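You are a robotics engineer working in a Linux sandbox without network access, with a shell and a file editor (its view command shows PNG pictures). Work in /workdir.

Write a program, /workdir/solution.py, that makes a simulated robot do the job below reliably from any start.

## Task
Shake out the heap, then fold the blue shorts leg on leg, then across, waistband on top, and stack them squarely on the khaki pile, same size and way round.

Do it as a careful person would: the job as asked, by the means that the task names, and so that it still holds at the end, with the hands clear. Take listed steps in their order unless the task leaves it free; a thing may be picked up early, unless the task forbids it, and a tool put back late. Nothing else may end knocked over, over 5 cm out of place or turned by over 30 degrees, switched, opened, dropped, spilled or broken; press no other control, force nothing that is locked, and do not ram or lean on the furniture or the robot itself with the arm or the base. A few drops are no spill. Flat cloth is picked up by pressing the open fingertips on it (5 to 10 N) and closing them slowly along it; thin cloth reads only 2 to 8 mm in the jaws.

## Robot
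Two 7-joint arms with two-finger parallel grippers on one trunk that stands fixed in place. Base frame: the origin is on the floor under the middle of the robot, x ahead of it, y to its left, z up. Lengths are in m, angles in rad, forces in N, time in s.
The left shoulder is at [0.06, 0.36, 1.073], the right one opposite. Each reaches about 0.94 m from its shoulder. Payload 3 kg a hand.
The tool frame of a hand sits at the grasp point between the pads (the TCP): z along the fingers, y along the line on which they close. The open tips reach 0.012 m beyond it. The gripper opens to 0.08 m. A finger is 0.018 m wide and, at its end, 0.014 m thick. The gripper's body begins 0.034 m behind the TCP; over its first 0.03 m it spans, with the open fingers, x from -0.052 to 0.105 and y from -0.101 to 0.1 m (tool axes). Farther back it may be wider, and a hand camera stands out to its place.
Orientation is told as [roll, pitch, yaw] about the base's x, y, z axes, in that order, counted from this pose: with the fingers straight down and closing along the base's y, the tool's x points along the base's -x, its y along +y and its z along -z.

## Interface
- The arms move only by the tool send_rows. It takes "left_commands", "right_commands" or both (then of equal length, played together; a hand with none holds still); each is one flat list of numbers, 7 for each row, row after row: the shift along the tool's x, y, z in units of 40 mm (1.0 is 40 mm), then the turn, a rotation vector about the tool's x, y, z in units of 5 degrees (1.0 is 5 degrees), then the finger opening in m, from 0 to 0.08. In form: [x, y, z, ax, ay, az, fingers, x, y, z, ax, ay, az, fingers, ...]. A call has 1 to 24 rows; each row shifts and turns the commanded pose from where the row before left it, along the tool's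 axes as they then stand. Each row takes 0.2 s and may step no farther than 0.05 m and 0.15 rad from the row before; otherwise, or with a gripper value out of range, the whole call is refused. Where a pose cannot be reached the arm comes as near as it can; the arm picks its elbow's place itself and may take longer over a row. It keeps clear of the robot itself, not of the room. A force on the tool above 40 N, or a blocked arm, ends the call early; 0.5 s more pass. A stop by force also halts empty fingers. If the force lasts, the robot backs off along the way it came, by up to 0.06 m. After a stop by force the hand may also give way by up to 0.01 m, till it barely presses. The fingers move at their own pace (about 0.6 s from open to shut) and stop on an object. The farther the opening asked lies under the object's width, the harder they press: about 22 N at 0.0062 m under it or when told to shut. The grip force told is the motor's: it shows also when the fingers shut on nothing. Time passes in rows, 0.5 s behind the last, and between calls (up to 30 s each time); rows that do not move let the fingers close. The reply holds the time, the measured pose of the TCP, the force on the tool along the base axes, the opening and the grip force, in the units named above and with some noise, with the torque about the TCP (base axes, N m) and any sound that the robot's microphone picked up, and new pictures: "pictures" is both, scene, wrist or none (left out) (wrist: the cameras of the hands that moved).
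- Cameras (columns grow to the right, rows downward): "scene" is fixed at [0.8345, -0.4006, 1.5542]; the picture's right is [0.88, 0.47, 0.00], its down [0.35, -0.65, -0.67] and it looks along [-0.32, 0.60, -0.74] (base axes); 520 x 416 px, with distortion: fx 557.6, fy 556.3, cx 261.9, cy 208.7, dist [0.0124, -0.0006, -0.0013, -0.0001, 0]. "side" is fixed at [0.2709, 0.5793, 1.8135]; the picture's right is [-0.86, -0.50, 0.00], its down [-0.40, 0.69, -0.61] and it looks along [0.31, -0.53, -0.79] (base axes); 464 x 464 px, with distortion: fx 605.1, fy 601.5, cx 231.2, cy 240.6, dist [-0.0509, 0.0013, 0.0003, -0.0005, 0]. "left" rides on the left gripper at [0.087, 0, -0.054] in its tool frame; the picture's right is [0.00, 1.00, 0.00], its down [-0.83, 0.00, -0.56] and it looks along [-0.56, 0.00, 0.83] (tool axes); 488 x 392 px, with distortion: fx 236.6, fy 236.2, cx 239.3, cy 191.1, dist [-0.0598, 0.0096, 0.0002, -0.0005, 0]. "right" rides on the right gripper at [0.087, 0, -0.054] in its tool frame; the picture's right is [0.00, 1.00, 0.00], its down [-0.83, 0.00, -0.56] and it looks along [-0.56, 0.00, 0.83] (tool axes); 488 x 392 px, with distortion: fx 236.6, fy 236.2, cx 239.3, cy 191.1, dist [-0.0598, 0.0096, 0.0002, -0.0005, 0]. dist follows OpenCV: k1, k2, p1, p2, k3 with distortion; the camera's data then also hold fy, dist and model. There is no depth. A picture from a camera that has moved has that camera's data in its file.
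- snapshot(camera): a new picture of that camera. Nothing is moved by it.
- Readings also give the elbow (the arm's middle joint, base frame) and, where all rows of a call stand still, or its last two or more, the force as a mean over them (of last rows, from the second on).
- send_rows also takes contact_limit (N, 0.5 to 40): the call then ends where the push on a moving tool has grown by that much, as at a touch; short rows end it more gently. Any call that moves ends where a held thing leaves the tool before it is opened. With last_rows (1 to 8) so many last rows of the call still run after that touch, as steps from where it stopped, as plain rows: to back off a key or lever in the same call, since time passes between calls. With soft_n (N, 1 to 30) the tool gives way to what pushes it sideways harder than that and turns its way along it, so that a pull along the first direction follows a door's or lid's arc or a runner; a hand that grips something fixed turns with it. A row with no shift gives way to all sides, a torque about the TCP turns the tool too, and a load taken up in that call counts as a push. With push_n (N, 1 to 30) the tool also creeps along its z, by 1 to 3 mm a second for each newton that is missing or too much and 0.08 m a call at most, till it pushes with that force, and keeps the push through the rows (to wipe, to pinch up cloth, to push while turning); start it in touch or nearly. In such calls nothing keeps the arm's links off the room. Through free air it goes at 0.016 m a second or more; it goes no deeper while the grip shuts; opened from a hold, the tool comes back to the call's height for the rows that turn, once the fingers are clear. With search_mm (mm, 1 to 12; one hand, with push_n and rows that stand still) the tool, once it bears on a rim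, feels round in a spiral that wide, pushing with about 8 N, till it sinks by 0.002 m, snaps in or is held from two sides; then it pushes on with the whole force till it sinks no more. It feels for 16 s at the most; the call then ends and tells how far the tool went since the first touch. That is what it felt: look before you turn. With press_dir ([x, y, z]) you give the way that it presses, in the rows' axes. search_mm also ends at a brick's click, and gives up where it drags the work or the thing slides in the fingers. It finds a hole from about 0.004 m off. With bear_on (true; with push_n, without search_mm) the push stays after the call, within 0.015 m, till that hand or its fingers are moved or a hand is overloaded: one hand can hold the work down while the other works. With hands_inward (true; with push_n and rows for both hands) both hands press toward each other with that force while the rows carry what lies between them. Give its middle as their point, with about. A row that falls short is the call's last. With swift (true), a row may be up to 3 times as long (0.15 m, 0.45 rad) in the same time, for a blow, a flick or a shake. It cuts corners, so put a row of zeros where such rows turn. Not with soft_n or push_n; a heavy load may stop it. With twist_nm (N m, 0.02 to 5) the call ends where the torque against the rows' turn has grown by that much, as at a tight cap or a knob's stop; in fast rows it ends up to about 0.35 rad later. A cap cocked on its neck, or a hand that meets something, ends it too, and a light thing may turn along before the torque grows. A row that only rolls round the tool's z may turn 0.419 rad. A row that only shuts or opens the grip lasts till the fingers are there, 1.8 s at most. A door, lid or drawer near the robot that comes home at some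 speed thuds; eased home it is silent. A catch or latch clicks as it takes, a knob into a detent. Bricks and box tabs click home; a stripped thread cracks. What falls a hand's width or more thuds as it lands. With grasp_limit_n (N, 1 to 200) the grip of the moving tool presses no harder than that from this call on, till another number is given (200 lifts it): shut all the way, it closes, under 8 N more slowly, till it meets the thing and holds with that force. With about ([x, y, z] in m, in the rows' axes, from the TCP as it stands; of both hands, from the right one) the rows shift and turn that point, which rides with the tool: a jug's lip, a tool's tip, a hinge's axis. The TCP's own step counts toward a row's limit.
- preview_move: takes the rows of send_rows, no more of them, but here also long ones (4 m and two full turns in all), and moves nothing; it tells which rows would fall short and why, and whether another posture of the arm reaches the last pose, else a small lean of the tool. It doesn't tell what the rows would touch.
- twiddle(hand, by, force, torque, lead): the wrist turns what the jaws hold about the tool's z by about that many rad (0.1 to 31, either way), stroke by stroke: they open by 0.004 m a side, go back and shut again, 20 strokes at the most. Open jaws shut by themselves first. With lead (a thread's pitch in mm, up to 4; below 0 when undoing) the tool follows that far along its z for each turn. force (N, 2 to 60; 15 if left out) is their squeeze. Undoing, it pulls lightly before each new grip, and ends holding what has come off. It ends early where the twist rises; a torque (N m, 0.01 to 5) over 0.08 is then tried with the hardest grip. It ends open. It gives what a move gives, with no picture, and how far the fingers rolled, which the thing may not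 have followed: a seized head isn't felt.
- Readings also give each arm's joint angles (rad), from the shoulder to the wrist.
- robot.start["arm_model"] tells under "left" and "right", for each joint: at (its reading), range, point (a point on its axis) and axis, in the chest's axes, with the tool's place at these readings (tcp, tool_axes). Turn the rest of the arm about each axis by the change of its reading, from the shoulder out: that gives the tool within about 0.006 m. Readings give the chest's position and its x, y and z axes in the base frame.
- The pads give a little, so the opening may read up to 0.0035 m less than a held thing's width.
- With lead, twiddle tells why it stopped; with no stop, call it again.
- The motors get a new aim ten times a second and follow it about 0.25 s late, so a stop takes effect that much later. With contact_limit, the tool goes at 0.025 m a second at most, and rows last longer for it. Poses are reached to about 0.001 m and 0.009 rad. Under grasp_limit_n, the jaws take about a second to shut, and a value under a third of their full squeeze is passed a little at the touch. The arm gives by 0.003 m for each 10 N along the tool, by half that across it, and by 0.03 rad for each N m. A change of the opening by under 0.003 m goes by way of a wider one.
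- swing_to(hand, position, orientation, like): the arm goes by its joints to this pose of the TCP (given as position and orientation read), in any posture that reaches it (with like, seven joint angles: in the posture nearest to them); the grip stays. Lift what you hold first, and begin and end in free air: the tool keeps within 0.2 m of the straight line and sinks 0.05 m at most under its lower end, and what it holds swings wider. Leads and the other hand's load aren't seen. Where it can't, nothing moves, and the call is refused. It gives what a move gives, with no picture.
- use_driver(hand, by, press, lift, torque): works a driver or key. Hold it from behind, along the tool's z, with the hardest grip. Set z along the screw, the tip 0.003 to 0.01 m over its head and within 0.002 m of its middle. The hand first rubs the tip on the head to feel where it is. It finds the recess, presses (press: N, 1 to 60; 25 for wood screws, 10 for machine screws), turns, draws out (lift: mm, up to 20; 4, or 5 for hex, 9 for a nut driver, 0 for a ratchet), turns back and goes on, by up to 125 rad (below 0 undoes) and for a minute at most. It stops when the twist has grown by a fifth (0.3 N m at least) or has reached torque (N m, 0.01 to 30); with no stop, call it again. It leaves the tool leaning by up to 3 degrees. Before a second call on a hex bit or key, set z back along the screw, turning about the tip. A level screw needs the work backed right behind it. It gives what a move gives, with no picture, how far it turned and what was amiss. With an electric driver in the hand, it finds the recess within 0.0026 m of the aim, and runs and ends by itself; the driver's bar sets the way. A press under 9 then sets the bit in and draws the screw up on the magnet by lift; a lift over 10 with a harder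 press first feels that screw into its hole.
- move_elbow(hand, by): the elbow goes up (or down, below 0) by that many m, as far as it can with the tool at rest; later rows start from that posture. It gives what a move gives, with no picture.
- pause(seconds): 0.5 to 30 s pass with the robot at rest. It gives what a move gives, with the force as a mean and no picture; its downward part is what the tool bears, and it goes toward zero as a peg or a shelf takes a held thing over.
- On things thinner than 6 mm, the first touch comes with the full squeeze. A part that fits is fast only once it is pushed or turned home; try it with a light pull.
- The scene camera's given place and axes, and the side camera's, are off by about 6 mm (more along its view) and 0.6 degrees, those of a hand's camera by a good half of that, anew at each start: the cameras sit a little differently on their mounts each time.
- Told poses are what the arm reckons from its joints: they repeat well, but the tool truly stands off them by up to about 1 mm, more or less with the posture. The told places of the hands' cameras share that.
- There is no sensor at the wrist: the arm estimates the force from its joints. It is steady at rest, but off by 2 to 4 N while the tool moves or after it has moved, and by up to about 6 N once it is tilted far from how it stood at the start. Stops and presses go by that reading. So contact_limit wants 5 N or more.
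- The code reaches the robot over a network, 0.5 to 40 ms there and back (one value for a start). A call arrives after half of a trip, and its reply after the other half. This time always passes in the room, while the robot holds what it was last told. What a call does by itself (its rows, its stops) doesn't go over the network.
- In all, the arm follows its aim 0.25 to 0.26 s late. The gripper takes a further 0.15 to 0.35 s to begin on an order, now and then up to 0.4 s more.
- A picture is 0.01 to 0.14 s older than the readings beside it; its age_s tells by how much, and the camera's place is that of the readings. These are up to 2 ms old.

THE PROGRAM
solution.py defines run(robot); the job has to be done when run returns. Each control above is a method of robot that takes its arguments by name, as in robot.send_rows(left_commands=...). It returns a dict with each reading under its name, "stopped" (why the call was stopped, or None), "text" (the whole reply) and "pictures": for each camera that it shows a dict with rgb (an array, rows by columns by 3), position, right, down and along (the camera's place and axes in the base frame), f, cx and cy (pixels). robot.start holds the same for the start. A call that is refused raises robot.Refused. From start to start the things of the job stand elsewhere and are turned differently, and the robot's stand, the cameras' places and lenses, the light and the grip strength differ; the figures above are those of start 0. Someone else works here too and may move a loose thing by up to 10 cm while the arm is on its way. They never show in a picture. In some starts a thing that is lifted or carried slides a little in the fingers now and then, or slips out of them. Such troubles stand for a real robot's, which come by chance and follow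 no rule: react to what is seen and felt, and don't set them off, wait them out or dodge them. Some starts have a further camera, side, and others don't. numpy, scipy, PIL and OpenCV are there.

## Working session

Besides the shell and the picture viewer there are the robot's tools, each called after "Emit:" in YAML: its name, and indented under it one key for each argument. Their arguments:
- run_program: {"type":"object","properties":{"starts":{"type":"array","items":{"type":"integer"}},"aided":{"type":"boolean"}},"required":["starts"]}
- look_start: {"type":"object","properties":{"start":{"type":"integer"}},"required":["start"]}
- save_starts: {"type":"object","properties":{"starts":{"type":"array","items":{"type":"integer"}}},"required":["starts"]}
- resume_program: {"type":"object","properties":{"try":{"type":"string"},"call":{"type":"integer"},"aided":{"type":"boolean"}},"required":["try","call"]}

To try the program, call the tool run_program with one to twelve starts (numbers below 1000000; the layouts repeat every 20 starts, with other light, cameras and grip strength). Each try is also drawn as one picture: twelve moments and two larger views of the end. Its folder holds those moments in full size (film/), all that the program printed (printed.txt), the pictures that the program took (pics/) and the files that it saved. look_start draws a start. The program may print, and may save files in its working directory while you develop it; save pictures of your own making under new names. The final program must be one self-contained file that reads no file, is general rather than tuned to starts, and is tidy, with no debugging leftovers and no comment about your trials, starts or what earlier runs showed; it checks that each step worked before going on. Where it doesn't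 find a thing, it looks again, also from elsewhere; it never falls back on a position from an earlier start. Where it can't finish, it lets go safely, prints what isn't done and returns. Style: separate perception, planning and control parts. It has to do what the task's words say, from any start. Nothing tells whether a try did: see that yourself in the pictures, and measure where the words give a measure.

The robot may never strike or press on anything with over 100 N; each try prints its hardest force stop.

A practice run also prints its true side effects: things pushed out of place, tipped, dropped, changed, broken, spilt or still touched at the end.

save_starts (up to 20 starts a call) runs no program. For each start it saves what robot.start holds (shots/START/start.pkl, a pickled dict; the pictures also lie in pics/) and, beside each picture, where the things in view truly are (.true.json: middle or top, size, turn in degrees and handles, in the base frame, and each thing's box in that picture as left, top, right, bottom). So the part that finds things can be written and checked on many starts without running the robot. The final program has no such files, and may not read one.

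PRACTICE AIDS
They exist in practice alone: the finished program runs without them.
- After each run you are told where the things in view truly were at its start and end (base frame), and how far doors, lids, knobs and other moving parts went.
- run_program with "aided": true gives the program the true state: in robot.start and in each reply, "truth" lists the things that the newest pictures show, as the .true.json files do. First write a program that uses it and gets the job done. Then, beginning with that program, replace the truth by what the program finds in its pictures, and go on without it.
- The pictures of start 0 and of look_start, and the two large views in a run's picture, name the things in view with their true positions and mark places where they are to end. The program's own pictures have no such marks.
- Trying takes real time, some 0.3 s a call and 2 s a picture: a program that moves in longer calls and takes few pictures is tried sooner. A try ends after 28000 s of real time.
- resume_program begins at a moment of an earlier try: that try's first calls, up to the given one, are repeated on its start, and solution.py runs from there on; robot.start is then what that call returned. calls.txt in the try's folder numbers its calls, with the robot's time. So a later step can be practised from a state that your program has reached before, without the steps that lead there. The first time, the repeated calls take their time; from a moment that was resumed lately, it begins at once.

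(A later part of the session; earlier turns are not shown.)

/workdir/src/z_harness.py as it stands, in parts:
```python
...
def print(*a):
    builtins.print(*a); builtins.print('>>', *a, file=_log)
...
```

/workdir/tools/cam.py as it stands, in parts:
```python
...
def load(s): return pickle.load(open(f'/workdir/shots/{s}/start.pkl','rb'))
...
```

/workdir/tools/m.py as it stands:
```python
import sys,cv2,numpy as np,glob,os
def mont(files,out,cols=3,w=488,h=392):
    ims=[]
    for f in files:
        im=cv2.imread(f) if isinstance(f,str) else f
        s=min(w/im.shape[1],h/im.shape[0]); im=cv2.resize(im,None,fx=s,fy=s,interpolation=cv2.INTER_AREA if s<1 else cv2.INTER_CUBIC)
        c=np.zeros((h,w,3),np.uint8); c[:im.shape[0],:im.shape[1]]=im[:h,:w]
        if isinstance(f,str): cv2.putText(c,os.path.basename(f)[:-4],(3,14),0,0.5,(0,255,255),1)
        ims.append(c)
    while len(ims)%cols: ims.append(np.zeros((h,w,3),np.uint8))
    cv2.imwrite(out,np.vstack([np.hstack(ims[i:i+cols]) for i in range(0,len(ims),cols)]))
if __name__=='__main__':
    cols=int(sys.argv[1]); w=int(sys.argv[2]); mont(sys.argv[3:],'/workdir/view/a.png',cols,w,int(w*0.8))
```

```bash
cd /workdir; cat src/c_plan.py src/d_ctl.py
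```

```text
# ======================================================================================
# Planning
# ======================================================================================

X_AXIS, Y_AXIS = np.eye(2)
WORK_Y = 0.135
EASY_REACH = 0.775
FULL_REACH = 0.915
HEM_SPAN = 0.585
WAIST_SPAN = 0.345
CROSS_FOLD = 0.266
LAY_TRAVEL = 0.275
PACK_BALANCE = np.array([-0.021, 0.019])
PACK_GYRATION = 0.11


class Way(NamedTuple):
    """A waypoint of one hand; what is left out stays as it is."""
    position: Optional[np.ndarray] = None
    rotation: Optional[np.ndarray] = None
    opening: Optional[float] = None


class Pinch(NamedTuple):
    """Open fingertips set on the cloth, and how far the hand shifts while they close."""
    position: np.ndarray
    rotation: np.ndarray
    opening: float
    shift: np.ndarray


def reach_of(hand, point):
    return np.linalg.norm(point[:2] - SHOULDER[hand])


def camera_out(hand):
    """The yaw at which the fingers close along x and the camera is on the hand's own side."""
    return -SIDE[hand] * np.pi / 2


def outward(hand, point, degrees):
    return leaning(upright(camera_out(hand)), np.asarray(point[:2]) - SHOULDER[hand], degrees)


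def in_step(*poses):
    """The paths of both hands from a series of poses of the pair."""
    return {hand: [pose[hand] for pose in poses] for hand in HANDS}


def level_rotation(hand, point, yaw):
    """Leans as far as the reach asks, about the closing line only, so that both tips touch together."""
    axis = upright(yaw)[:2, 0]
    gain = axis @ unit(point - SHOULDER[hand])
    lack = max(0.0, reach_of(hand, point) - EASY_REACH)
    degrees = np.degrees(np.arcsin(min(1.0, lack / 0.17 / max(abs(gain), 0.3))))
    return leaning(upright(yaw), axis * (1 if gain > 0 else -1), min(degrees, 42 if gain < 0 else 30))


def plan_pinch(point, rotation, opening, pile, thickness, shift=(0.0, 0.0)):
    tips = point + np.outer([-1, 1], rotation[:2, 1]) * (opening / 2 + 0.007)
    support = PILE_TOP if beside_pile(pile, tips).min() < 0.015 else TABLE_Z
    position = at(point - FINGERTIP * rotation[:2, 2], support + thickness + FINGERTIP + 0.0025)
    return Pinch(position, rotation, opening, at(shift, 0.0))


def plan_edge_pinch(hand, edge, inward, bite, yaw_near, pile, thickness, overhang=0.008):
    """The inner finger keeps its place on the cloth while the outer one brings the edge to it."""
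    inward = unit(inward)
    point = edge + inward * (bite - overhang) / 2
    rotation = level_rotation(hand, point, wrap(angle_of(inward) - np.pi / 2, yaw_near, np.pi))
    opening = bite + overhang
    return plan_pinch(point, rotation, opening, pile, thickness, inward * (opening / 2 - 0.003))


def plan_first_pinch(shorts, pile, misses):
    """The hand and the pinch for the most outlying tip of the heap that is on the table and in reach."""
    options = []
    for angle in np.radians(np.arange(0, 360, 15)):
        tip = shorts.tip(direction(angle))
        inward = shorts.inward(tip)
        options.append((np.linalg.norm(tip - shorts.middle), tip + inward * (0.028 + 0.015 * misses), inward))
    on_table = shorts.points[(shorts.points[:, 0] > TABLE_NEAR + 0.06) & (shorts.points[:, 1] > TABLE_RIGHT + 0.05)]
    if len(on_table):
        options.append((0.0, on_table[np.linalg.norm(on_table - on_table.mean(0), axis=1).argmin()], Y_AXIS))
    for _, point, inward in sorted(options, key=lambda option: -option[0]):
        hand = "left" if point[1] > WORK_Y else "right"
        if point[0] > TABLE_NEAR + 0.055 and point[1] > TABLE_RIGHT + 0.04 and reach_of(hand, point) < 0.81:
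            yaw = wrap(angle_of(inward), camera_out(hand), np.pi)
            return hand, plan_pinch(point, level_rotation(hand, point, yaw), 0.06, pile, 0.015)
    raise Setback("no part of the shorts is in reach")


def plan_hang(hand, shake):
    """Lifts the shorts clear, then draws them to the hand's own side so that their lowest tip trails out."""
    side = SIDE[hand]
    top = np.array([0.48, WORK_Y - side * 0.03, 1.52])
    touch = np.array([0.50, WORK_Y - side * 0.13, 1.43])
    end = np.array([0.50, WORK_Y + side * 0.26, 1.02 if shake else 1.13])
    lift = [Way(top, outward(hand, top, 55))]
    jolts = [Way(top - [0, 0, drop]) for drop in (0.13, 0, 0.13, 0)] if shake else []
    return lift, jolts, [Way(touch, outward(hand, touch, 47)), Way(end, upright(camera_out(hand)))]


def plan_tail_pinch(hand, shorts, pile):
    """The pinch for the trailing tip of shorts that the other hand holds up."""
    if not len(shorts.points):
        raise Setback("the hanging shorts are not in view")
    side = SIDE[hand]
    tip = shorts.tip(side * Y_AXIS)
    inward = shorts.inward(tip)
    point = tip + 0.025 * inward
    if not (TABLE_NEAR + 0.05 < point[0] < 0.72 and TABLE_RIGHT + 0.02 < point[1] < 0.45):
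        raise Setback("the tip of the shorts does not lie free on the table")
    yaw = camera_out(hand) + side * np.clip(side * wrap(angle_of(inward) - camera_out(hand)), -0.6, 0.9)
    return tip, plan_pinch(point, level_rotation(hand, point, yaw), 0.06, pile, 4 * LAYER)


def plan_waist_pinches(shorts, ends, pile):
    pinches = {}
    for hand, end, other in zip(HANDS, ends, ends[::-1]):
        point = end + 0.028 * shorts.inward(end)
        yaw = wrap(angle_of(other - end), camera_out(hand))
        pinches[hand] = plan_pinch(point, level_rotation(hand, point, yaw), 0.05, pile, 2 * LAYER)
    return pinches


def spread_pose(x, y, z, span, lean=0.0):
    return {hand: Way(np.array([x, y + SIDE[hand] * span / 2, z]), leaning(upright(camera_out(hand)), X_AXIS, lean))
            for hand in HANDS}


def plan_shake(y, z, span):
    strokes = [(0.06, 0.06), (-0.03, -0.04), (0.06, 0.06), (-0.03, -0.04), (0.0, 0.0)]
    return in_step(*(spread_pose(0.42 + dx, y, z + dz, span) for dx, dz in strokes))


def plan_spread_lay(y, span):
    """Sets the lower edge down at the table's near side and lays the rest away from the robot."""
    return in_step(spread_pose(0.30, y, TABLE_Z + 0.47, span), spread_pose(0.30, y, TABLE_Z + 0.39, span),
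                   spread_pose(0.68, y, TABLE_Z + 0.08, span, 10), spread_pose(0.76, y, TABLE_Z + 0.025, span, 15))


def plan_leg_fold(shorts, flat, pile):
    """Pinches at the left hip and the left hem corner, and where each hand sets its part down."""
    ahead, left = flat.ahead, flat.left
    hips = [shorts.edge(flat.to_base([-0.09, 0.0]), side * left) for side in (1, -1)]
    hems = [shorts.tip(side * left - ahead, flat.to_base([-0.46, side * 0.30])) for side in (1, -1)]
    pinches = {"left": plan_edge_pinch("left", hips[0], -left, 0.03, 0.0, pile, 2 * LAYER),
               "right": plan_edge_pinch("right", hems[0], ahead - left, 0.04, np.radians(225), pile, 2 * LAYER, 0.0)}
    goals = {"left": Way(at(hips[1] + 0.028 * left, TABLE_Z + 0.03), leaning(upright(flat.heading), left, 15)),
             "right": Way(at(hems[1] + 0.018 * ahead + 0.022 * left, TABLE_Z + 0.035),
                          leaning(upright(flat.heading + np.radians(135)), ahead + left, 25))}
    return pinches, goals


def plan_arc(start, goal, steps=16):
    height = 0.42 * np.linalg.norm(goal.position - start.position)
    shares = (1 - np.cos(np.linspace(0, np.pi, steps + 1)[1:])) / 2
    return [Way(start.position + share * (goal.position - start.position)
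                + [0, 0, height * max(np.sin(np.pi * share), 0.0) ** 0.8],
                blend(start.rotation, goal.rotation, share)) for share in shares]


def fold_pose(line, span, heights, forward, splay):
    """Both hands on the cross fold, the right one at the line's origin; splayed so that the forearms stay apart."""
    pose = {}
    for hand, y, z, tilt, spread in zip(HANDS, (span, 0.0), heights, forward, splay):
        rotation = leaning(upright(line.heading + camera_out(hand)), -SIDE[hand] * line.left, spread)
        pose[hand] = Way(at(line.to_base([0.0, y]), z), leaning(rotation, line.ahead, tilt))
    return pose


def plan_cross_pinches(shorts, half, pile):
    """Wide pinches through all layers, near both ends of the line of the cross fold."""
    middle = half.to_base([-CROSS_FOLD, -0.12])
    rotations = fold_pose(half, 0.0, (0, 0), (0, 0), (13, 4))
    return {hand: plan_pinch(shorts.edge(middle, SIDE[hand] * half.left) - SIDE[hand] * 0.037 * half.left,
                             rotations[hand].rotation, 0.076, pile, 4 * LAYER, SIDE[hand] * 0.003 * half.ahead)
            for hand in HANDS}


def plan_cross_lift(line, span):
    higher = Frame(line.to_base([0.025, 0.025]), line.heading)
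    return in_step(fold_pose(line, span, (0.87, 0.87), (0, 0), (13, 6)),
                   fold_pose(higher, span, (1.04, 1.04), (10, 10), (12, 12)))


def plan_cross_lay(span, pile):
    """Carries the hanging pack beside the pile and lays it toward the robot with its left edge on the pile."""
    heading = np.clip(pile.heading, np.radians(-15), np.radians(10))
    overlap = pile.to_base([0.08, 0.055 - PILE_HALF_SIZE[1]])
    end = Frame(Frame(overlap, heading).to_base([-0.23, -span]), heading)
    while reach_of("right", end.to_base([LAY_TRAVEL, 0.0])) > FULL_REACH:
        end.origin = end.to_base([-0.003, 0.0] if end.to_base([0.0, span])[0] > 0.38 else [0.0, -0.003])

    def pose(out, heights, forward):
        return fold_pose(Frame(end.to_base([out, 0.0]), heading), span, heights, forward, (8, 15))

    carry = in_step(pose(LAY_TRAVEL - 0.05, (1.08, 1.08), (35, 45)), pose(LAY_TRAVEL, (1.05, 1.05), (45, 55)))
    lay = in_step(pose(LAY_TRAVEL, (1.01, 1.01), (45, 55)), pose(0.21, (0.93, 0.93), (45, 50)),
                  pose(0.125, (0.87, 0.87), (35, 40)), pose(0.04, (0.825, 0.815), (20, 28)),
                  pose(0.0, (0.815, 0.803), (15, 25)))
    return carry, lay, end


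def towed(pack, grip, goal, steps=20):
    """Where a pack ends up that slides on its support while one point of it is drawn straight to a goal."""
    lever = grip - PACK_BALANCE
    step = (goal - pack.to_base(grip)) / steps
    heading = pack.heading
    for _ in range(steps):
        x, y = Frame(np.zeros(2), heading).to_base(lever)
        heading += (x * step[1] - y * step[0]) / (PACK_GYRATION ** 2 + lever @ lever)
    return Frame(Frame(goal, heading).to_base(-grip), heading)


def mismatch(pack, pile):
    """The offset of the middles and, as a length, of the headings."""
    return np.r_[pack.origin - pile.origin, 0.15 * wrap(pack.heading - pile.heading)]


class Tow(NamedTuple):
    """A place on the pack's rim in its own frame, the way in from there, the bite and where to draw it."""
    rim: np.ndarray
    inward: np.ndarray
    bite: float
    goal: np.ndarray
    result: Frame


def plan_tow(pack, pile):
    """The straight pull at the left edge or at the fold that brings the pack nearest to the pile, or None."""
    far = np.linalg.norm(pack.origin - pile.origin) > 0.08
    places = [((x, 0.155), -Y_AXIS) for x in (np.arange(-0.06, 0.051, 0.01) if far else np.arange(-0.09, 0.101, 0.02))]
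    if not far:
        places += [((-0.131, y), X_AXIS) for y in np.arange(-0.08, 0.121, 0.02)]
    bite = 0.055 if far else 0.04
    tows = []
    for rim, inward in places:
        grip = rim + bite * inward
        goal = least_squares(lambda point: mismatch(towed(pack, grip, point), pile), pile.to_base(grip)).x
        pull = pack.to_own(goal) - grip
        if unit(pull) @ unit(grip - PACK_BALANCE) > 0.4:
            tows.append(Tow(np.array(rim), inward, bite, goal, towed(pack, grip, goal)))
    return min(tows, key=lambda tow: np.linalg.norm(mismatch(tow.result, pile)), default=None)


# ======================================================================================
# Control
# ======================================================================================

ROWS_PER_CALL = 24
PLAIN_STEP, PLAIN_TURN, SWIFT_TURN = 0.048, 0.145, 0.3
EMPTY_GAP = 0.0012


class Unreached(Setback):
    """An arm stopped short of its path."""


class Arms:
    """Turns waypoints into rows, and watches that the arms follow them and keep hold."""

    def __init__(self, robot):
        self.robot = robot
        self.reading = robot.start
        self.aim = {hand: self.measured(hand, OPEN) for hand in HANDS}
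        self.holding = set()

    def measured(self, hand, opening):
        rotation = Rotation.from_euler("xyz", self.reading[hand + "_orientation"]).as_matrix() @ FINGERS_DOWN
        return Way(np.array(self.reading[hand + "_position"]), rotation, opening)

    def position(self, hand):
        return self.aim[hand].position

    def gap(self, hand):
        return self.reading[hand + "_finger_gap"]

    def span(self):
        return np.linalg.norm(self.position("left") - self.position("right"))

    def move(self, paths, step=PLAIN_STEP, **options):
        """Plays the paths together; tells whether a touch that was asked for ended them early."""
        turn = PLAIN_TURN
        if step > PLAIN_STEP:
            turn, options = SWIFT_TURN, dict(options, swift=True)
        poses = self._interpolate(paths, step, turn)
        for first in range(0, max(map(len, poses.values())), ROWS_PER_CALL):
            if self._send({hand: ways[first:first + ROWS_PER_CALL] for hand, ways in poses.items()}, options):
                return True
        return False

    def travel(self, goals):
        """Takes empty hands through free air, one at a time if they get in each other's way."""
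        for group in [tuple(goals)] + 2 * [(hand,) for hand in goals]:
            paths = {hand: self._route(hand, goals[hand]) for hand in group}
            try:
                self.move(paths, 0.1)
            except Unreached:
                continue
            if all(np.linalg.norm(self.position(hand) - goal.position) < 0.015 for hand, goal in goals.items()):
                return
        for hand, goal in goals.items():
            self._swing(hand, goal)

    def pinch(self, pinches, push=6):
        """Presses the open fingertips on the cloth and closes them slowly along it."""
        self.move({hand: [Way(pinch.position + [0, 0, 0.07], pinch.rotation, pinch.opening)]
                   + [Way(pinch.position + [0, 0, lift]) for lift in (0.02, 0.005, 0.0)]
                   for hand, pinch in pinches.items()}, 0.08)
        self.move({hand: [Way(), Way()] + [Way(pinch.position + share * pinch.shift, None, (1 - share) * pinch.opening)
                                           for share in np.linspace(0, 1, 7)[1:]]
                   for hand, pinch in pinches.items()}, push_n=push)
        self.holding |= set(pinches)
        self._check_holds()

    def let_go(self, retreats, opening=0.05):
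        """Opens the hands, draws them out of the cloth by the given level shifts and lifts them."""
        self.holding -= set(retreats)
        paths = {}
        for hand, retreat in retreats.items():
            here, rotation, _ = self.aim[hand]
            raised = blend(rotation, upright(angle_of(rotation[:2, 1]) - np.pi / 2), 0.6)
            paths[hand] = [Way(opening=opening), Way(here + at(retreat, 0.008)),
                           Way(here + at(np.multiply(retreat, 1.5), 0.1), raised, OPEN)]
        if paths:
            self.move(paths)

    def pictures(self, hands):
        return [self.robot.snapshot(camera=hand)["pictures"][hand] for hand in hands]

    def _route(self, hand, goal):
        """Rises before it crosses the table, and makes a wide turn by way of the middle of the wrist's range."""
        here, rotation, _ = self.aim[hand]
        risen = at(here, max(here[2], TABLE_Z + 0.12))
        wide = Rotation.from_matrix(rotation.T @ goal.rotation).magnitude() > 2.5
        between = upright(camera_out(hand)) if wide else blend(rotation, goal.rotation, 0.5)
        return [Way(risen), Way((risen + goal.position) / 2, between), goal]

    def _swing(self, hand, goal):
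        angles = Rotation.from_matrix(goal.rotation @ FINGERS_DOWN).as_euler("xyz")
        try:
            self.reading = self.robot.swing_to(hand=hand, position=goal.position.tolist(), orientation=angles.tolist(),
                                               like=self.robot.start[hand + "_joint angles"])
        except self.robot.Refused as refusal:
            raise Unreached(f"the {hand} arm finds no way: {refusal}") from refusal
        self.aim[hand] = self.measured(hand, self.aim[hand].opening)

    def _interpolate(self, paths, step, turn):
        poses = {hand: [self.aim[hand]] for hand in paths}
        for index in range(max(map(len, paths.values()))):
            legs = {}
            for hand, path in paths.items():
                start, way = poses[hand][-1], path[index] if index < len(path) else Way()
                legs[hand] = start, Way(*(old if new is None else new for old, new in zip(start, way)))
            count = int(np.ceil(max(max(np.linalg.norm(end.position - start.position) / step,
                                        Rotation.from_matrix(start.rotation.T @ end.rotation).magnitude() / turn, 1)
                                    for start, end in legs.values())))
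            for hand, (start, end) in legs.items():
                poses[hand] += [Way(start.position + share * (end.position - start.position),
                                    blend(start.rotation, end.rotation, share), end.opening)
                                for share in np.arange(1, count + 1) / count]
        return {hand: ways[1:] for hand, ways in poses.items()}

    def _send(self, poses, options):
        commands = {}
        for hand, ways in poses.items():
            rows = []
            for before, after in zip([self.aim[hand]] + ways, ways):
                shift = before.rotation.T @ (after.position - before.position) / 0.04
                turn = Rotation.from_matrix(before.rotation.T @ after.rotation).as_rotvec(degrees=True) / 5
                rows += [*shift, *turn, after.opening]
            commands[hand + "_commands"] = [float(value) for value in rows]
        try:
            self.reading = self.robot.send_rows(**commands, **options)
        except self.robot.Refused as refusal:
            raise Unreached(f"a move was refused: {refusal}") from refusal
        stop = self.reading["stopped"]
        behind = [hand for hand, ways in poses.items() if not self._follow(hand, ways[-1], stop, options.get("push_n"))]
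        self._check_holds(stop)
        if stop and "contact_limit" in options:
            return True
        if stop or behind:
            raise Unreached(stop or f"the {behind[0]} arm fell short of its path")
        return False

    def _follow(self, hand, way, stop, push):
        """Notes where the hand is now commanded to be, and tells whether it got where it was sent."""
        real = self.measured(hand, way.opening)
        if push:
            self.aim[hand] = real._replace(position=real.position + 0.0003 * push * real.rotation[:, 2])
            return True
        arrived = (np.linalg.norm(real.position - way.position) < 0.012
                   and Rotation.from_matrix(real.rotation.T @ way.rotation).magnitude() < 0.08)
        self.aim[hand] = way if arrived and not stop else real
        return arrived

    def _check_holds(self, stop=None):
        dropped = str(stop) if stop and "left the tool" in str(stop) else ""
        lost = {hand for hand in self.holding if self.gap(hand) < EMPTY_GAP or f"({hand} hand)" in dropped}
        if lost:
            self.holding -= lost
            raise Setback(f"the {' and the '.join(sorted(lost))} hand holds no cloth")
```

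```bash
cd /workdir; cat src/e_job.py src/z_harness.py; cat tools/mk.sh
```

```text
# ======================================================================================
# The job
# ======================================================================================

MOST_STEPS = 40
MOST_SHAKES = 8
HEM_TAIL = 0.42
EDGE_TOLERANCE = 0.022
SURVEY = {"left": Way(np.array([0.44, 0.33, 1.17]), leaning(upright(), -X_AXIS, 8), OPEN),
          "right": Way(np.array([0.44, -0.02, 1.17]), leaning(upright(), -X_AXIS, 8), OPEN)}
PARKED = {"left": Way(np.array([0.42, 0.52, 1.10]), upright(), OPEN),
          "right": Way(np.array([0.42, -0.25, 1.10]), upright(), OPEN)}
LOOKOUTS = [("left", (0.58, 0.58)), ("left", (0.60, 0.80)), ("right", (0.58, -0.12)), ("left", (0.68, 0.25))]


class Job:
    """Each step looks at what the one before it left, does its part and returns the step to go on with."""

    def __init__(self, robot):
        self.arms = Arms(robot)
        self.pile = None
        self.shakes = 0
        self.misses = 0
        self.relays = 0
        self.tows = 0

    def run(self):
        step = self.shake_out
        for _ in range(MOST_STEPS):
            try:
                step = step()
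            except Setback as setback:
                print(f"{step.__name__}: {setback}")
                step = self.recover(step)
            if step is None:
                return True
            if self.shakes >= MOST_SHAKES and step == self.shake_out:
                break
        return False

    # Looking

    def note_pile(self, picture):
        self.pile = find_pile(View([picture], PILE_TOP), self.pile) or self.pile

    def look_at(self, hand, place):
        pose = Way(np.array([place[0] - 0.04, place[1], 1.12]), leaning(upright(), -X_AXIS, 12), OPEN)
        self.arms.travel({OTHER[hand]: PARKED[OTHER[hand]], hand: pose})
        return self.arms.pictures([hand])[0]

    def survey(self, height=TABLE_Z + 0.004):
        """The shorts, seen by both hands; what is not found at once is looked for from other places."""
        self.arms.travel(SURVEY)
        pictures = self.arms.pictures(HANDS)
        self.note_pile(pictures[0])
        shorts = View(pictures, height).shorts
        for hand, place in LOOKOUTS:
            if shorts.area and self.pile:
                break
            pictures.append(self.look_at(hand, place))
            self.note_pile(pictures[-1])
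            shorts = View(pictures, height).shorts
        if not shorts.area or not self.pile:
            self.shakes += MOST_SHAKES // 2
            raise Setback(f"the {'khaki pile is' if shorts.area else 'blue shorts are'} not to be seen")
        return shorts

    # Shaking out

    def shake_out(self):
        """Hands the shorts over by their lowest tip until they hang by the hem corners, and lays them down."""
        self.shakes += 1
        self.relays = self.tows = 0
        holder = next(iter(self.arms.holding), None) or self.pick_up()
        for handover in range(4):
            picker = OTHER[holder]
            tip, pinch = plan_tail_pinch(picker, self.hang(holder, shake=handover == 0), self.pile)
            self.arms.pinch({picker: pinch})
            if handover == 3 or (handover > 0 and abs(tip[1] - self.arms.position(holder)[1]) > HEM_TAIL):
                break
            self.hand_over(holder, picker)
            holder = picker
        span = min(self.arms.span(), HEM_SPAN)
        self.arms.move(in_step(spread_pose(0.42, WORK_Y + 0.03, 1.27, span - 0.02)), 0.08)
        self.shake_and_lay(WORK_Y + 0.03, span)
        return self.turn_over

    def pick_up(self):
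        hand, pinch = plan_first_pinch(self.survey(TABLE_Z + 0.02), self.pile, self.misses % 3)
        self.misses += 1
        self.arms.travel({OTHER[hand]: PARKED[OTHER[hand]], hand: Way(pinch.position + [0, 0, 0.14], pinch.rotation)})
        self.arms.pinch({hand: pinch})
        self.misses = 0
        return hand

    def hang(self, holder, shake):
        """Lets the shorts hang from one hand, trails them on the table and looks at them with the other."""
        picker = OTHER[holder]
        lift, jolts, trail = plan_hang(holder, shake)
        here = self.arms.position(holder)
        rise = Way(at([np.clip(here[0], 0.42, 0.58), here[1]], max(here[2], 1.0)))
        self.arms.move({holder: [rise] + lift, picker: [PARKED[picker]]}, 0.09)
        if jolts:
            self.arms.move({holder: jolts}, 0.14)
        lookout = Way(np.array([0.42, WORK_Y + SIDE[picker] * 0.23, 1.05]))
        self.arms.move({holder: trail, picker: [Way(), lookout]}, 0.07)
        return View(self.arms.pictures([picker])).shorts

    def hand_over(self, holder, picker):
        """The hands come nearer to each other while one rises, so that the cloth is never pulled taut."""
        self.arms.move({picker: [Way(self.arms.position(picker) + [0, 0, 0.2])],
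                        holder: [Way(at(self.arms.position(holder)[:2] - SIDE[holder] * 0.03 * Y_AXIS, 1.0))]}, 0.08)
        self.arms.holding.discard(holder)
        self.arms.move({holder: [Way(opening=OPEN), Way(), Way(self.arms.position(holder) + [0, 0, 0.08])]})

    def shake_and_lay(self, y, span):
        self.arms.move(plan_shake(y, 1.27, span), 0.14)
        self.arms.move(plan_spread_lay(y, span))
        self.arms.let_go({hand: 0.012 * X_AXIS for hand in HANDS})

    def turn_over(self):
        shorts = self.survey()
        return self.spread_by_waistband(shorts, find_waistband(shorts, np.pi))

    def spread_by_waistband(self, shorts, ends):
        if ends is None or self.relays >= 3:
            print("The waistband does not lie free; shaking out again.")
            return self.shake_out
        self.relays += 1
        pinches = plan_waist_pinches(shorts, ends, self.pile)
        self.arms.pinch(pinches)
        span = min(self.arms.span(), WAIST_SPAN - 0.04)
        self.arms.move({hand: [Way(self.arms.position(hand) + [0, 0, 0.12])] for hand in HANDS}, 0.08)
        self.arms.move(in_step(spread_pose(0.42, WORK_Y, 1.27, span)), 0.08)
        self.arms.move(in_step(spread_pose(0.42, WORK_Y, 1.27, WAIST_SPAN)), contact_limit=5)
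        self.shake_and_lay(WORK_Y + 0.005, max(span, self.arms.span() - 0.008))
        return self.fold_legs

    # Folding

    def fold_legs(self):
        shorts = self.survey()
        flat = find_flat(shorts)
        if flat is None or abs(flat.heading) > np.radians(10) or np.abs(flat.origin - [0.80, WORK_Y]).max() > 0.04:
            print("The shorts do not lie flat in the middle of the table yet.")
            return self.spread_by_waistband(shorts, find_waistband(shorts, 0.0))
        pinches, goals = plan_leg_fold(shorts, flat, self.pile)
        self.arms.travel({"left": Way(at(pinches["left"].position, 0.98) - [0.04, 0, 0], upright()),
                          "right": Way(np.array([0.37, 0.20, 0.98]), upright(2.2))})
        self.arms.pinch(pinches)
        self.arms.move({hand: plan_arc(self.arms.aim[hand], goals[hand]) for hand in HANDS}, 0.08)
        self.arms.let_go({"left": -0.025 * flat.left, "right": -0.02 * (flat.left + flat.ahead)}, 0.035)
        return self.fold_across

    def fold_across(self):
        shorts = self.survey()
        half = find_half(shorts)
        if half is None:
            print("The legs do not lie on each other.")
            return self.fold_legs
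        pinches = plan_cross_pinches(shorts, half, self.pile)
        self.arms.travel({hand: Way(at(pinch.position, 1.0) + [-0.03, SIDE[hand] * 0.04, 0], pinch.rotation)
                          for hand, pinch in pinches.items()})
        self.arms.pinch(pinches, push=9)
        span = self.arms.span()
        self.arms.move(plan_cross_lift(Frame(self.arms.position("right")[:2], half.heading), span))
        carry, lay, end = plan_cross_lay(span, self.pile)
        self.arms.move(carry)
        self.arms.move(lay, 0.04)
        self.arms.let_go({hand: -0.015 * end.ahead for hand in HANDS})
        self.arms.travel({"right": Way(np.array([0.42, 0.03, 1.10]), leaning(upright(np.pi / 2), Y_AXIS, 20))})
        return self.stack

    # Stacking

    def stack(self):
        """Draws the pack by its edge until it lies squarely on the pile."""
        picture = self.look_at("left", self.pile.origin - (0 if self.tows else 0.1 * Y_AXIS))
        self.note_pile(picture)
        shorts = View([picture], draped_height(self.pile)).shorts
        pack = find_pack(shorts)
        if pack is None:
            print("The pack is out of shape.")
            return self.shake_out
        errors = edge_errors(shorts, self.pile)
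        print("Far, left, near and right edge beyond the pile's, in mm:", np.round(errors * 1000))
        offset = np.linalg.norm(mismatch(pack, self.pile))
        tow = plan_tow(pack, self.pile) if offset > 0.011 and self.tows < 5 else None
        if tow is None or np.linalg.norm(mismatch(tow.result, self.pile)) > offset - 0.005:
            return None if np.abs(errors).max() < EDGE_TOLERANCE else self.shake_out
        self.tows += 1
        self.draw(shorts, pack, tow)
        return self.stack

    def draw(self, shorts, pack, tow):
        inward = pack.to_base(tow.inward) - pack.origin
        rim = shorts.edge(pack.to_base(tow.rim + 0.06 * tow.inward), -inward)
        pinch = plan_edge_pinch("left", rim, inward, tow.bite, -np.pi / 4, self.pile, 10 * LAYER)
        self.arms.pinch({"left": pinch}, push=8)
        here, rotation, _ = self.arms.aim["left"]
        turn = tow.result.heading - pack.heading
        start = at(here, max(here[2], PILE_TOP + 0.02) + 0.008)
        goal = at(tow.result.to_base(pack.to_own(here[:2])), start[2])
        self.arms.move({"left": [Way(start), Way(goal, Rotation.from_euler("z", turn).as_matrix() @ rotation)]}, 0.03)
        self.arms.let_go({"left": -0.015 * direction(angle_of(inward) + turn)}, tow.bite)

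    # Setbacks

    def recover(self, step):
        """Frees all hands but one that has the shorts in the air, and tells the step to go on with."""
        arms = self.arms
        aloft = [hand for hand in HANDS if hand in arms.holding and arms.position(hand)[2] > TABLE_Z + 0.1]
        try:
            arms.let_go({hand: np.zeros(2) for hand in HANDS if hand not in aloft[:1] and arms.aim[hand].opening < OPEN})
        except Setback as setback:
            print(f"recover: {setback}")
        return self.shake_out if arms.holding else step

    def put_down(self):
        """Sets down whatever is still held and takes both hands clear."""
        try:
            for hand in tuple(self.arms.holding):
                self.arms.move({hand: [Way(np.array([0.55, WORK_Y, 0.95]), upright(camera_out(hand)))]})
                self.arms.let_go({hand: np.zeros(2)})
            self.arms.travel(PARKED)
        except Setback as setback:
            print(f"put_down: {setback}")


def run(robot):
    job = Job(robot)
    done = job.run()
    job.put_down()
    print("Done: the shorts lie folded on the khaki pile." if done else
          "Not done: the shorts do not lie neatly folded on the khaki pile.")


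# ---- development harness ----
import time, pickle, builtins
_log = open('log.txt', 'a', buffering=1)
_state = dict(n=0, k=0, T=None, K=None)
def print(*a):
    builtins.print(*a); builtins.print('>>', *a, file=_log)
class _Spy:
    def __init__(s, r):
        s._r = r; s.start = r.start; s.Refused = r.Refused; s._note(r.start)
    def _note(s, o):
        for t in o.get('truth', []):
            if 'blue' in t['name']:
                if t != _state['T']: builtins.print('   T', t['own_corners'], 'neck', t['neck'], 'open', t['lies_open'], 'top', t['top_z'], file=_log)
                _state['T'] = t
            elif 'khaki' in t['name'] and t['centre'][2] > 0.766: _state['K'] = t
    def __getattr__(s, name):
        def f(**kw):
            t = time.time(); _state['n'] += 1
            L = getattr(s._r, name)(**kw)
            if name != 'snapshot':
                nr = len(kw.get('left_commands', kw.get('right_commands', []))) // 7
                builtins.print(f"#{_state['n']} {name[:4]} {nr}r real {time.time()-t:.0f} t {L['clock']} L{L['left_position']} g{L['left_finger_gap']} F{L['left_wrist_force']} R{L['right_position']} g{L['right_finger_gap']} F{L['right_wrist_force']}", file=_log)
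                builtins.print('   q', L['left_joint angles'], L['right_joint angles'], file=_log)
                for l in L['text'].split('\n'):
                    if not l.startswith(('left', 'right', 'chest', 'clock', 'taken', 'stops so')): builtins.print('    |', l[:300], file=_log)
            s._note(L)
            return L
        return f
_pictures = Arms.pictures
def _pics(self, hands):
    out = _pictures(self, hands); _state['k'] += 1
    pickle.dump(dict(pics=dict(zip(hands, out)), truth=_state['T'], khaki=_state['K'], call=_state['n']), open(f"k{_state['k']:02d}_{_state['step']}.pkl", 'wb'))
    builtins.print('KEEP', _state['k'], _state['step'], 'after call', _state['n'], file=_log)
    return out
Arms.pictures = _pics
def _wrap(name):
    f = getattr(Job, name)
    def g(self):
        _state['step'] = name.replace('_', ''); builtins.print('STEP', name, 'after call', _state['n'], file=_log)
        if name == _STOP: return None
        return f(self)
    g.__name__ = name; setattr(Job, name, g)
for _n in ('shake_out', 'turn_over', 'fold_legs', 'fold_across', 'stack'): _wrap(_n)
_run = run
def run(robot):
    _run(_Spy(robot))
_STOP = None
#!/bin/bash
# mk.sh [pure | python lines appended after the harness]
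cd /workdir/src; cat a_head.py b_see.py c_plan.py d_ctl.py e_job.py > ../solution.py
if [ "$1" != pure ]; then cat z_harness.py >> ../solution.py; for l in "$@"; do echo "$l" >> ../solution.py; done; fi
python -m py_compile ../solution.py && wc -l ../solution.py
```

```bash
cd /workdir; ls runs; ls runs/017_start23; cat tools/kv.py; cat tools/lg.sh; cat tools/kin.py | head -80; nproc
```

```text
002_start6
003_start0
004_start1
004_start16
004_start2
004_start4
005_start0
005_start1
005_start10
005_start11
005_start13
005_start15
005_start2
005_start3
005_start6
005_start8
006_start10
007_start10
008_start10
009_start10
010_start10
011_start10
012_start10
013_start10
014_start10
015_start10
016_start10
017_start20
017_start21
017_start22
017_start23
017_start24
017_start25
017_start26
017_start27
017_start28
017_start29
calls.txt
film
film.png
k01_shakeout.pkl
k02_shakeout.pkl
k03_shakeout.pkl
k04_turnover.pkl
k05_shakeout.pkl
k06_shakeout.pkl
k07_shakeout.pkl
k08_shakeout.pkl
k09_shakeout.pkl
k10_turnover.pkl
k11_foldlegs.pkl
k12_foldlegs.pkl
k13_foldlegs.pkl
k14_foldacross.pkl
k15_foldacross.pkl
k16_foldlegs.pkl
log.txt
pics
printed.txt
solution.py
import sys,glob,pickle,os
os.chdir('/tmp')
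sys.path[:0]=['/workdir/tools','/workdir/dev']
from cam import *
from m import mont
from b2 import hand_free
def mosaic(pics,z=0.754,x0=0.2,x1=0.95,y0=-0.27,y1=0.63,res=0.002):
    xs=np.arange(x1,x0,-res); ys=np.arange(y1,y0,-res); X,Y=np.meshgrid(xs,ys,indexing='ij'); P=np.stack([X,Y,np.full_like(X,z)],-1)
    best=np.full(X.shape,1e9); out=np.zeros(X.shape+(3,),np.uint8)
    for p in pics:
        uv=proj(p,P).astype(np.float32); seen=cv2.remap(hand_free(p),uv[...,0],uv[...,1],cv2.INTER_NEAREST)>0
        seen&=((P-p['position'])@p['along'])>0.01
        d=np.where(seen,np.linalg.norm(P-p['position'],axis=-1),1e9); im=cv2.remap(p['rgb'],uv[...,0],uv[...,1],cv2.INTER_CUBIC)
        k=d<best; out[k]=im[k]; best=np.minimum(best,d)
    out=(255*(out/255.)**0.75).astype(np.uint8)
    return out,(lambda q:(int(round((y1-q[1])/res)),int(round((x1-q[0])/res))))
def show(f,cams=None,**kw):
    d=pickle.load(open(f,'rb')); tag=f.split('_')[-1][:-4]
    if cams is None: cams=['left','right']
    im,px=mosaic([d['pics'][c] for c in cams if c in d['pics']],**kw); im=im[...,::-1].copy()
    if d['truth']:
        for i,c in enumerate(d['truth']['own_corners']):
            if c[2]<0.85: cv2.circle(im,px(c),3,(0,0,255) if i<2 else (0,255,0),-1); cv2.putText(im,str(i),px(c),0,0.5,(255,255,255))
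    cv2.putText(im,f.split('/')[-2][4:]+' '+f.split('/')[-1][:-4],(3,14),0,0.5,(0,255,255)); return im
if __name__=='__main__':
    cols=int(sys.argv[1]); w=int(sys.argv[2]); fs=[f for a in sys.argv[3:] for f in sorted(glob.glob('/workdir/runs/'+a))]
    mont([show(f) for f in fs],'/workdir/view/a.png',cols,w,int(w*0.834))
#!/bin/bash
d=${1:-$(ls -d /workdir/runs/[0-9]* | tail -1)}
grep -v " snap " $d/log.txt | uniq | sed -E 's/ real [0-9]+//; s/, /,/g' | cut -c1-190
import numpy as np,pickle,sys
sys.path.insert(0,'/workdir/dev')
from base import rpy,frame
from scipy.spatial.transform import Rotation as Rot
from scipy.optimize import least_squares
S=pickle.load(open('/workdir/shots/0/start.pkl','rb')); M=S['arm_model']; C=np.array(S['chest position'])
def rod(a,t):
    K=np.array([[0,-a[2],a[1]],[a[2],0,-a[0]],[-a[1],a[0],0]]); return np.eye(3)+np.sin(t)*K+(1-np.cos(t))*K@K
def fk(h,q,pts=False):
    m=M[h];R=np.eye(3);t=np.zeros(3);P=[];A=[]
    for i in range(7):
        a=np.array(m['axis'][i]);a/=np.linalg.norm(a);p=np.array(m['point'][i]);P.append(R@p+t+C);A.append(R@a)
        r=rod(a,q[i]-m['at'][i]);t=R@(p-r@p)+t;R=R@r
    p=R@np.array(m['tcp'])+t+C;T=R@np.array(m['tool_axes']).T
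    return (p,T,np.array(P),np.array(A)) if pts else (p,T)
def ik(h,p,R,q0=None):
    m=M[h];lo,hi=np.array(m['range']).T;q0=np.array(m['at'] if q0 is None else q0)
    def f(q):
        a,T=fk(h,q);return np.r_[a-p,0.3*Rot.from_matrix(T@R.T).as_rotvec(),0.002*(q-q0)]
    s=least_squares(f,np.clip(q0,lo+.031,hi-.031),bounds=(lo+.03,hi-.03),max_nfev=60)
    return s.x,np.linalg.norm(s.fun[:3]),np.linalg.norm(s.fun[3:6])/0.3
2
```

```bash
cd /workdir; python tools/kv.py 6 300 '017_start2*/k*_turnover.pkl'
```

```text
(no output)
```

View /workdir/view/a.png

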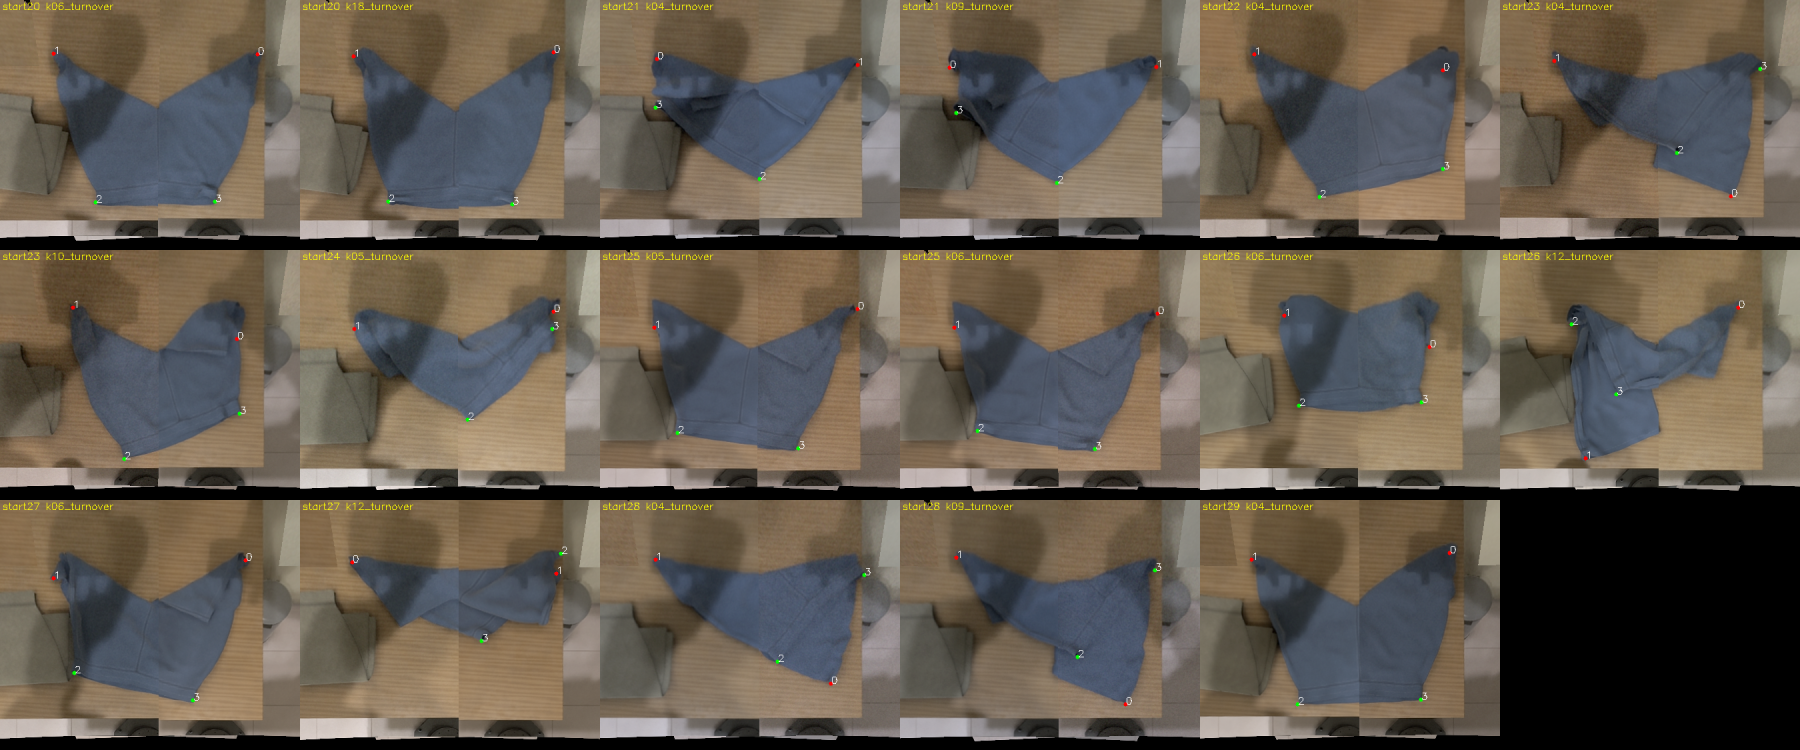

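```bash
cd /workdir; cat > tools/piles.py <<'E'
import json,glob,numpy as np
for s in range(20):
    best=None
    for f in glob.glob(f'shots/{s}/**/*.true.json',recursive=True):
        d=json.load(open(f))
        L=d if isinstance(d,list) else d.get('things',d)
        for t in L:
            if 'khaki' in t['name'] and t['centre'][2]>0.766: best=t
    if s==0: print(best)
    if best: print(s,best['centre'],best.get('size'),best.get('turn'),best.get('yaw_deg'),best.get('own_corners'))
E
python tools/piles.py
```

```text
None
6 [0.545, 0.564, 0.774] [0.317, 0.278, 0.016] None None None
7 [0.535, 0.549, 0.774] [0.317, 0.278, 0.016] None None None
9 [0.509, 0.556, 0.774] [0.317, 0.278, 0.016] None None None
13 [0.546, 0.587, 0.774] [0.317, 0.278, 0.016] None None None
```

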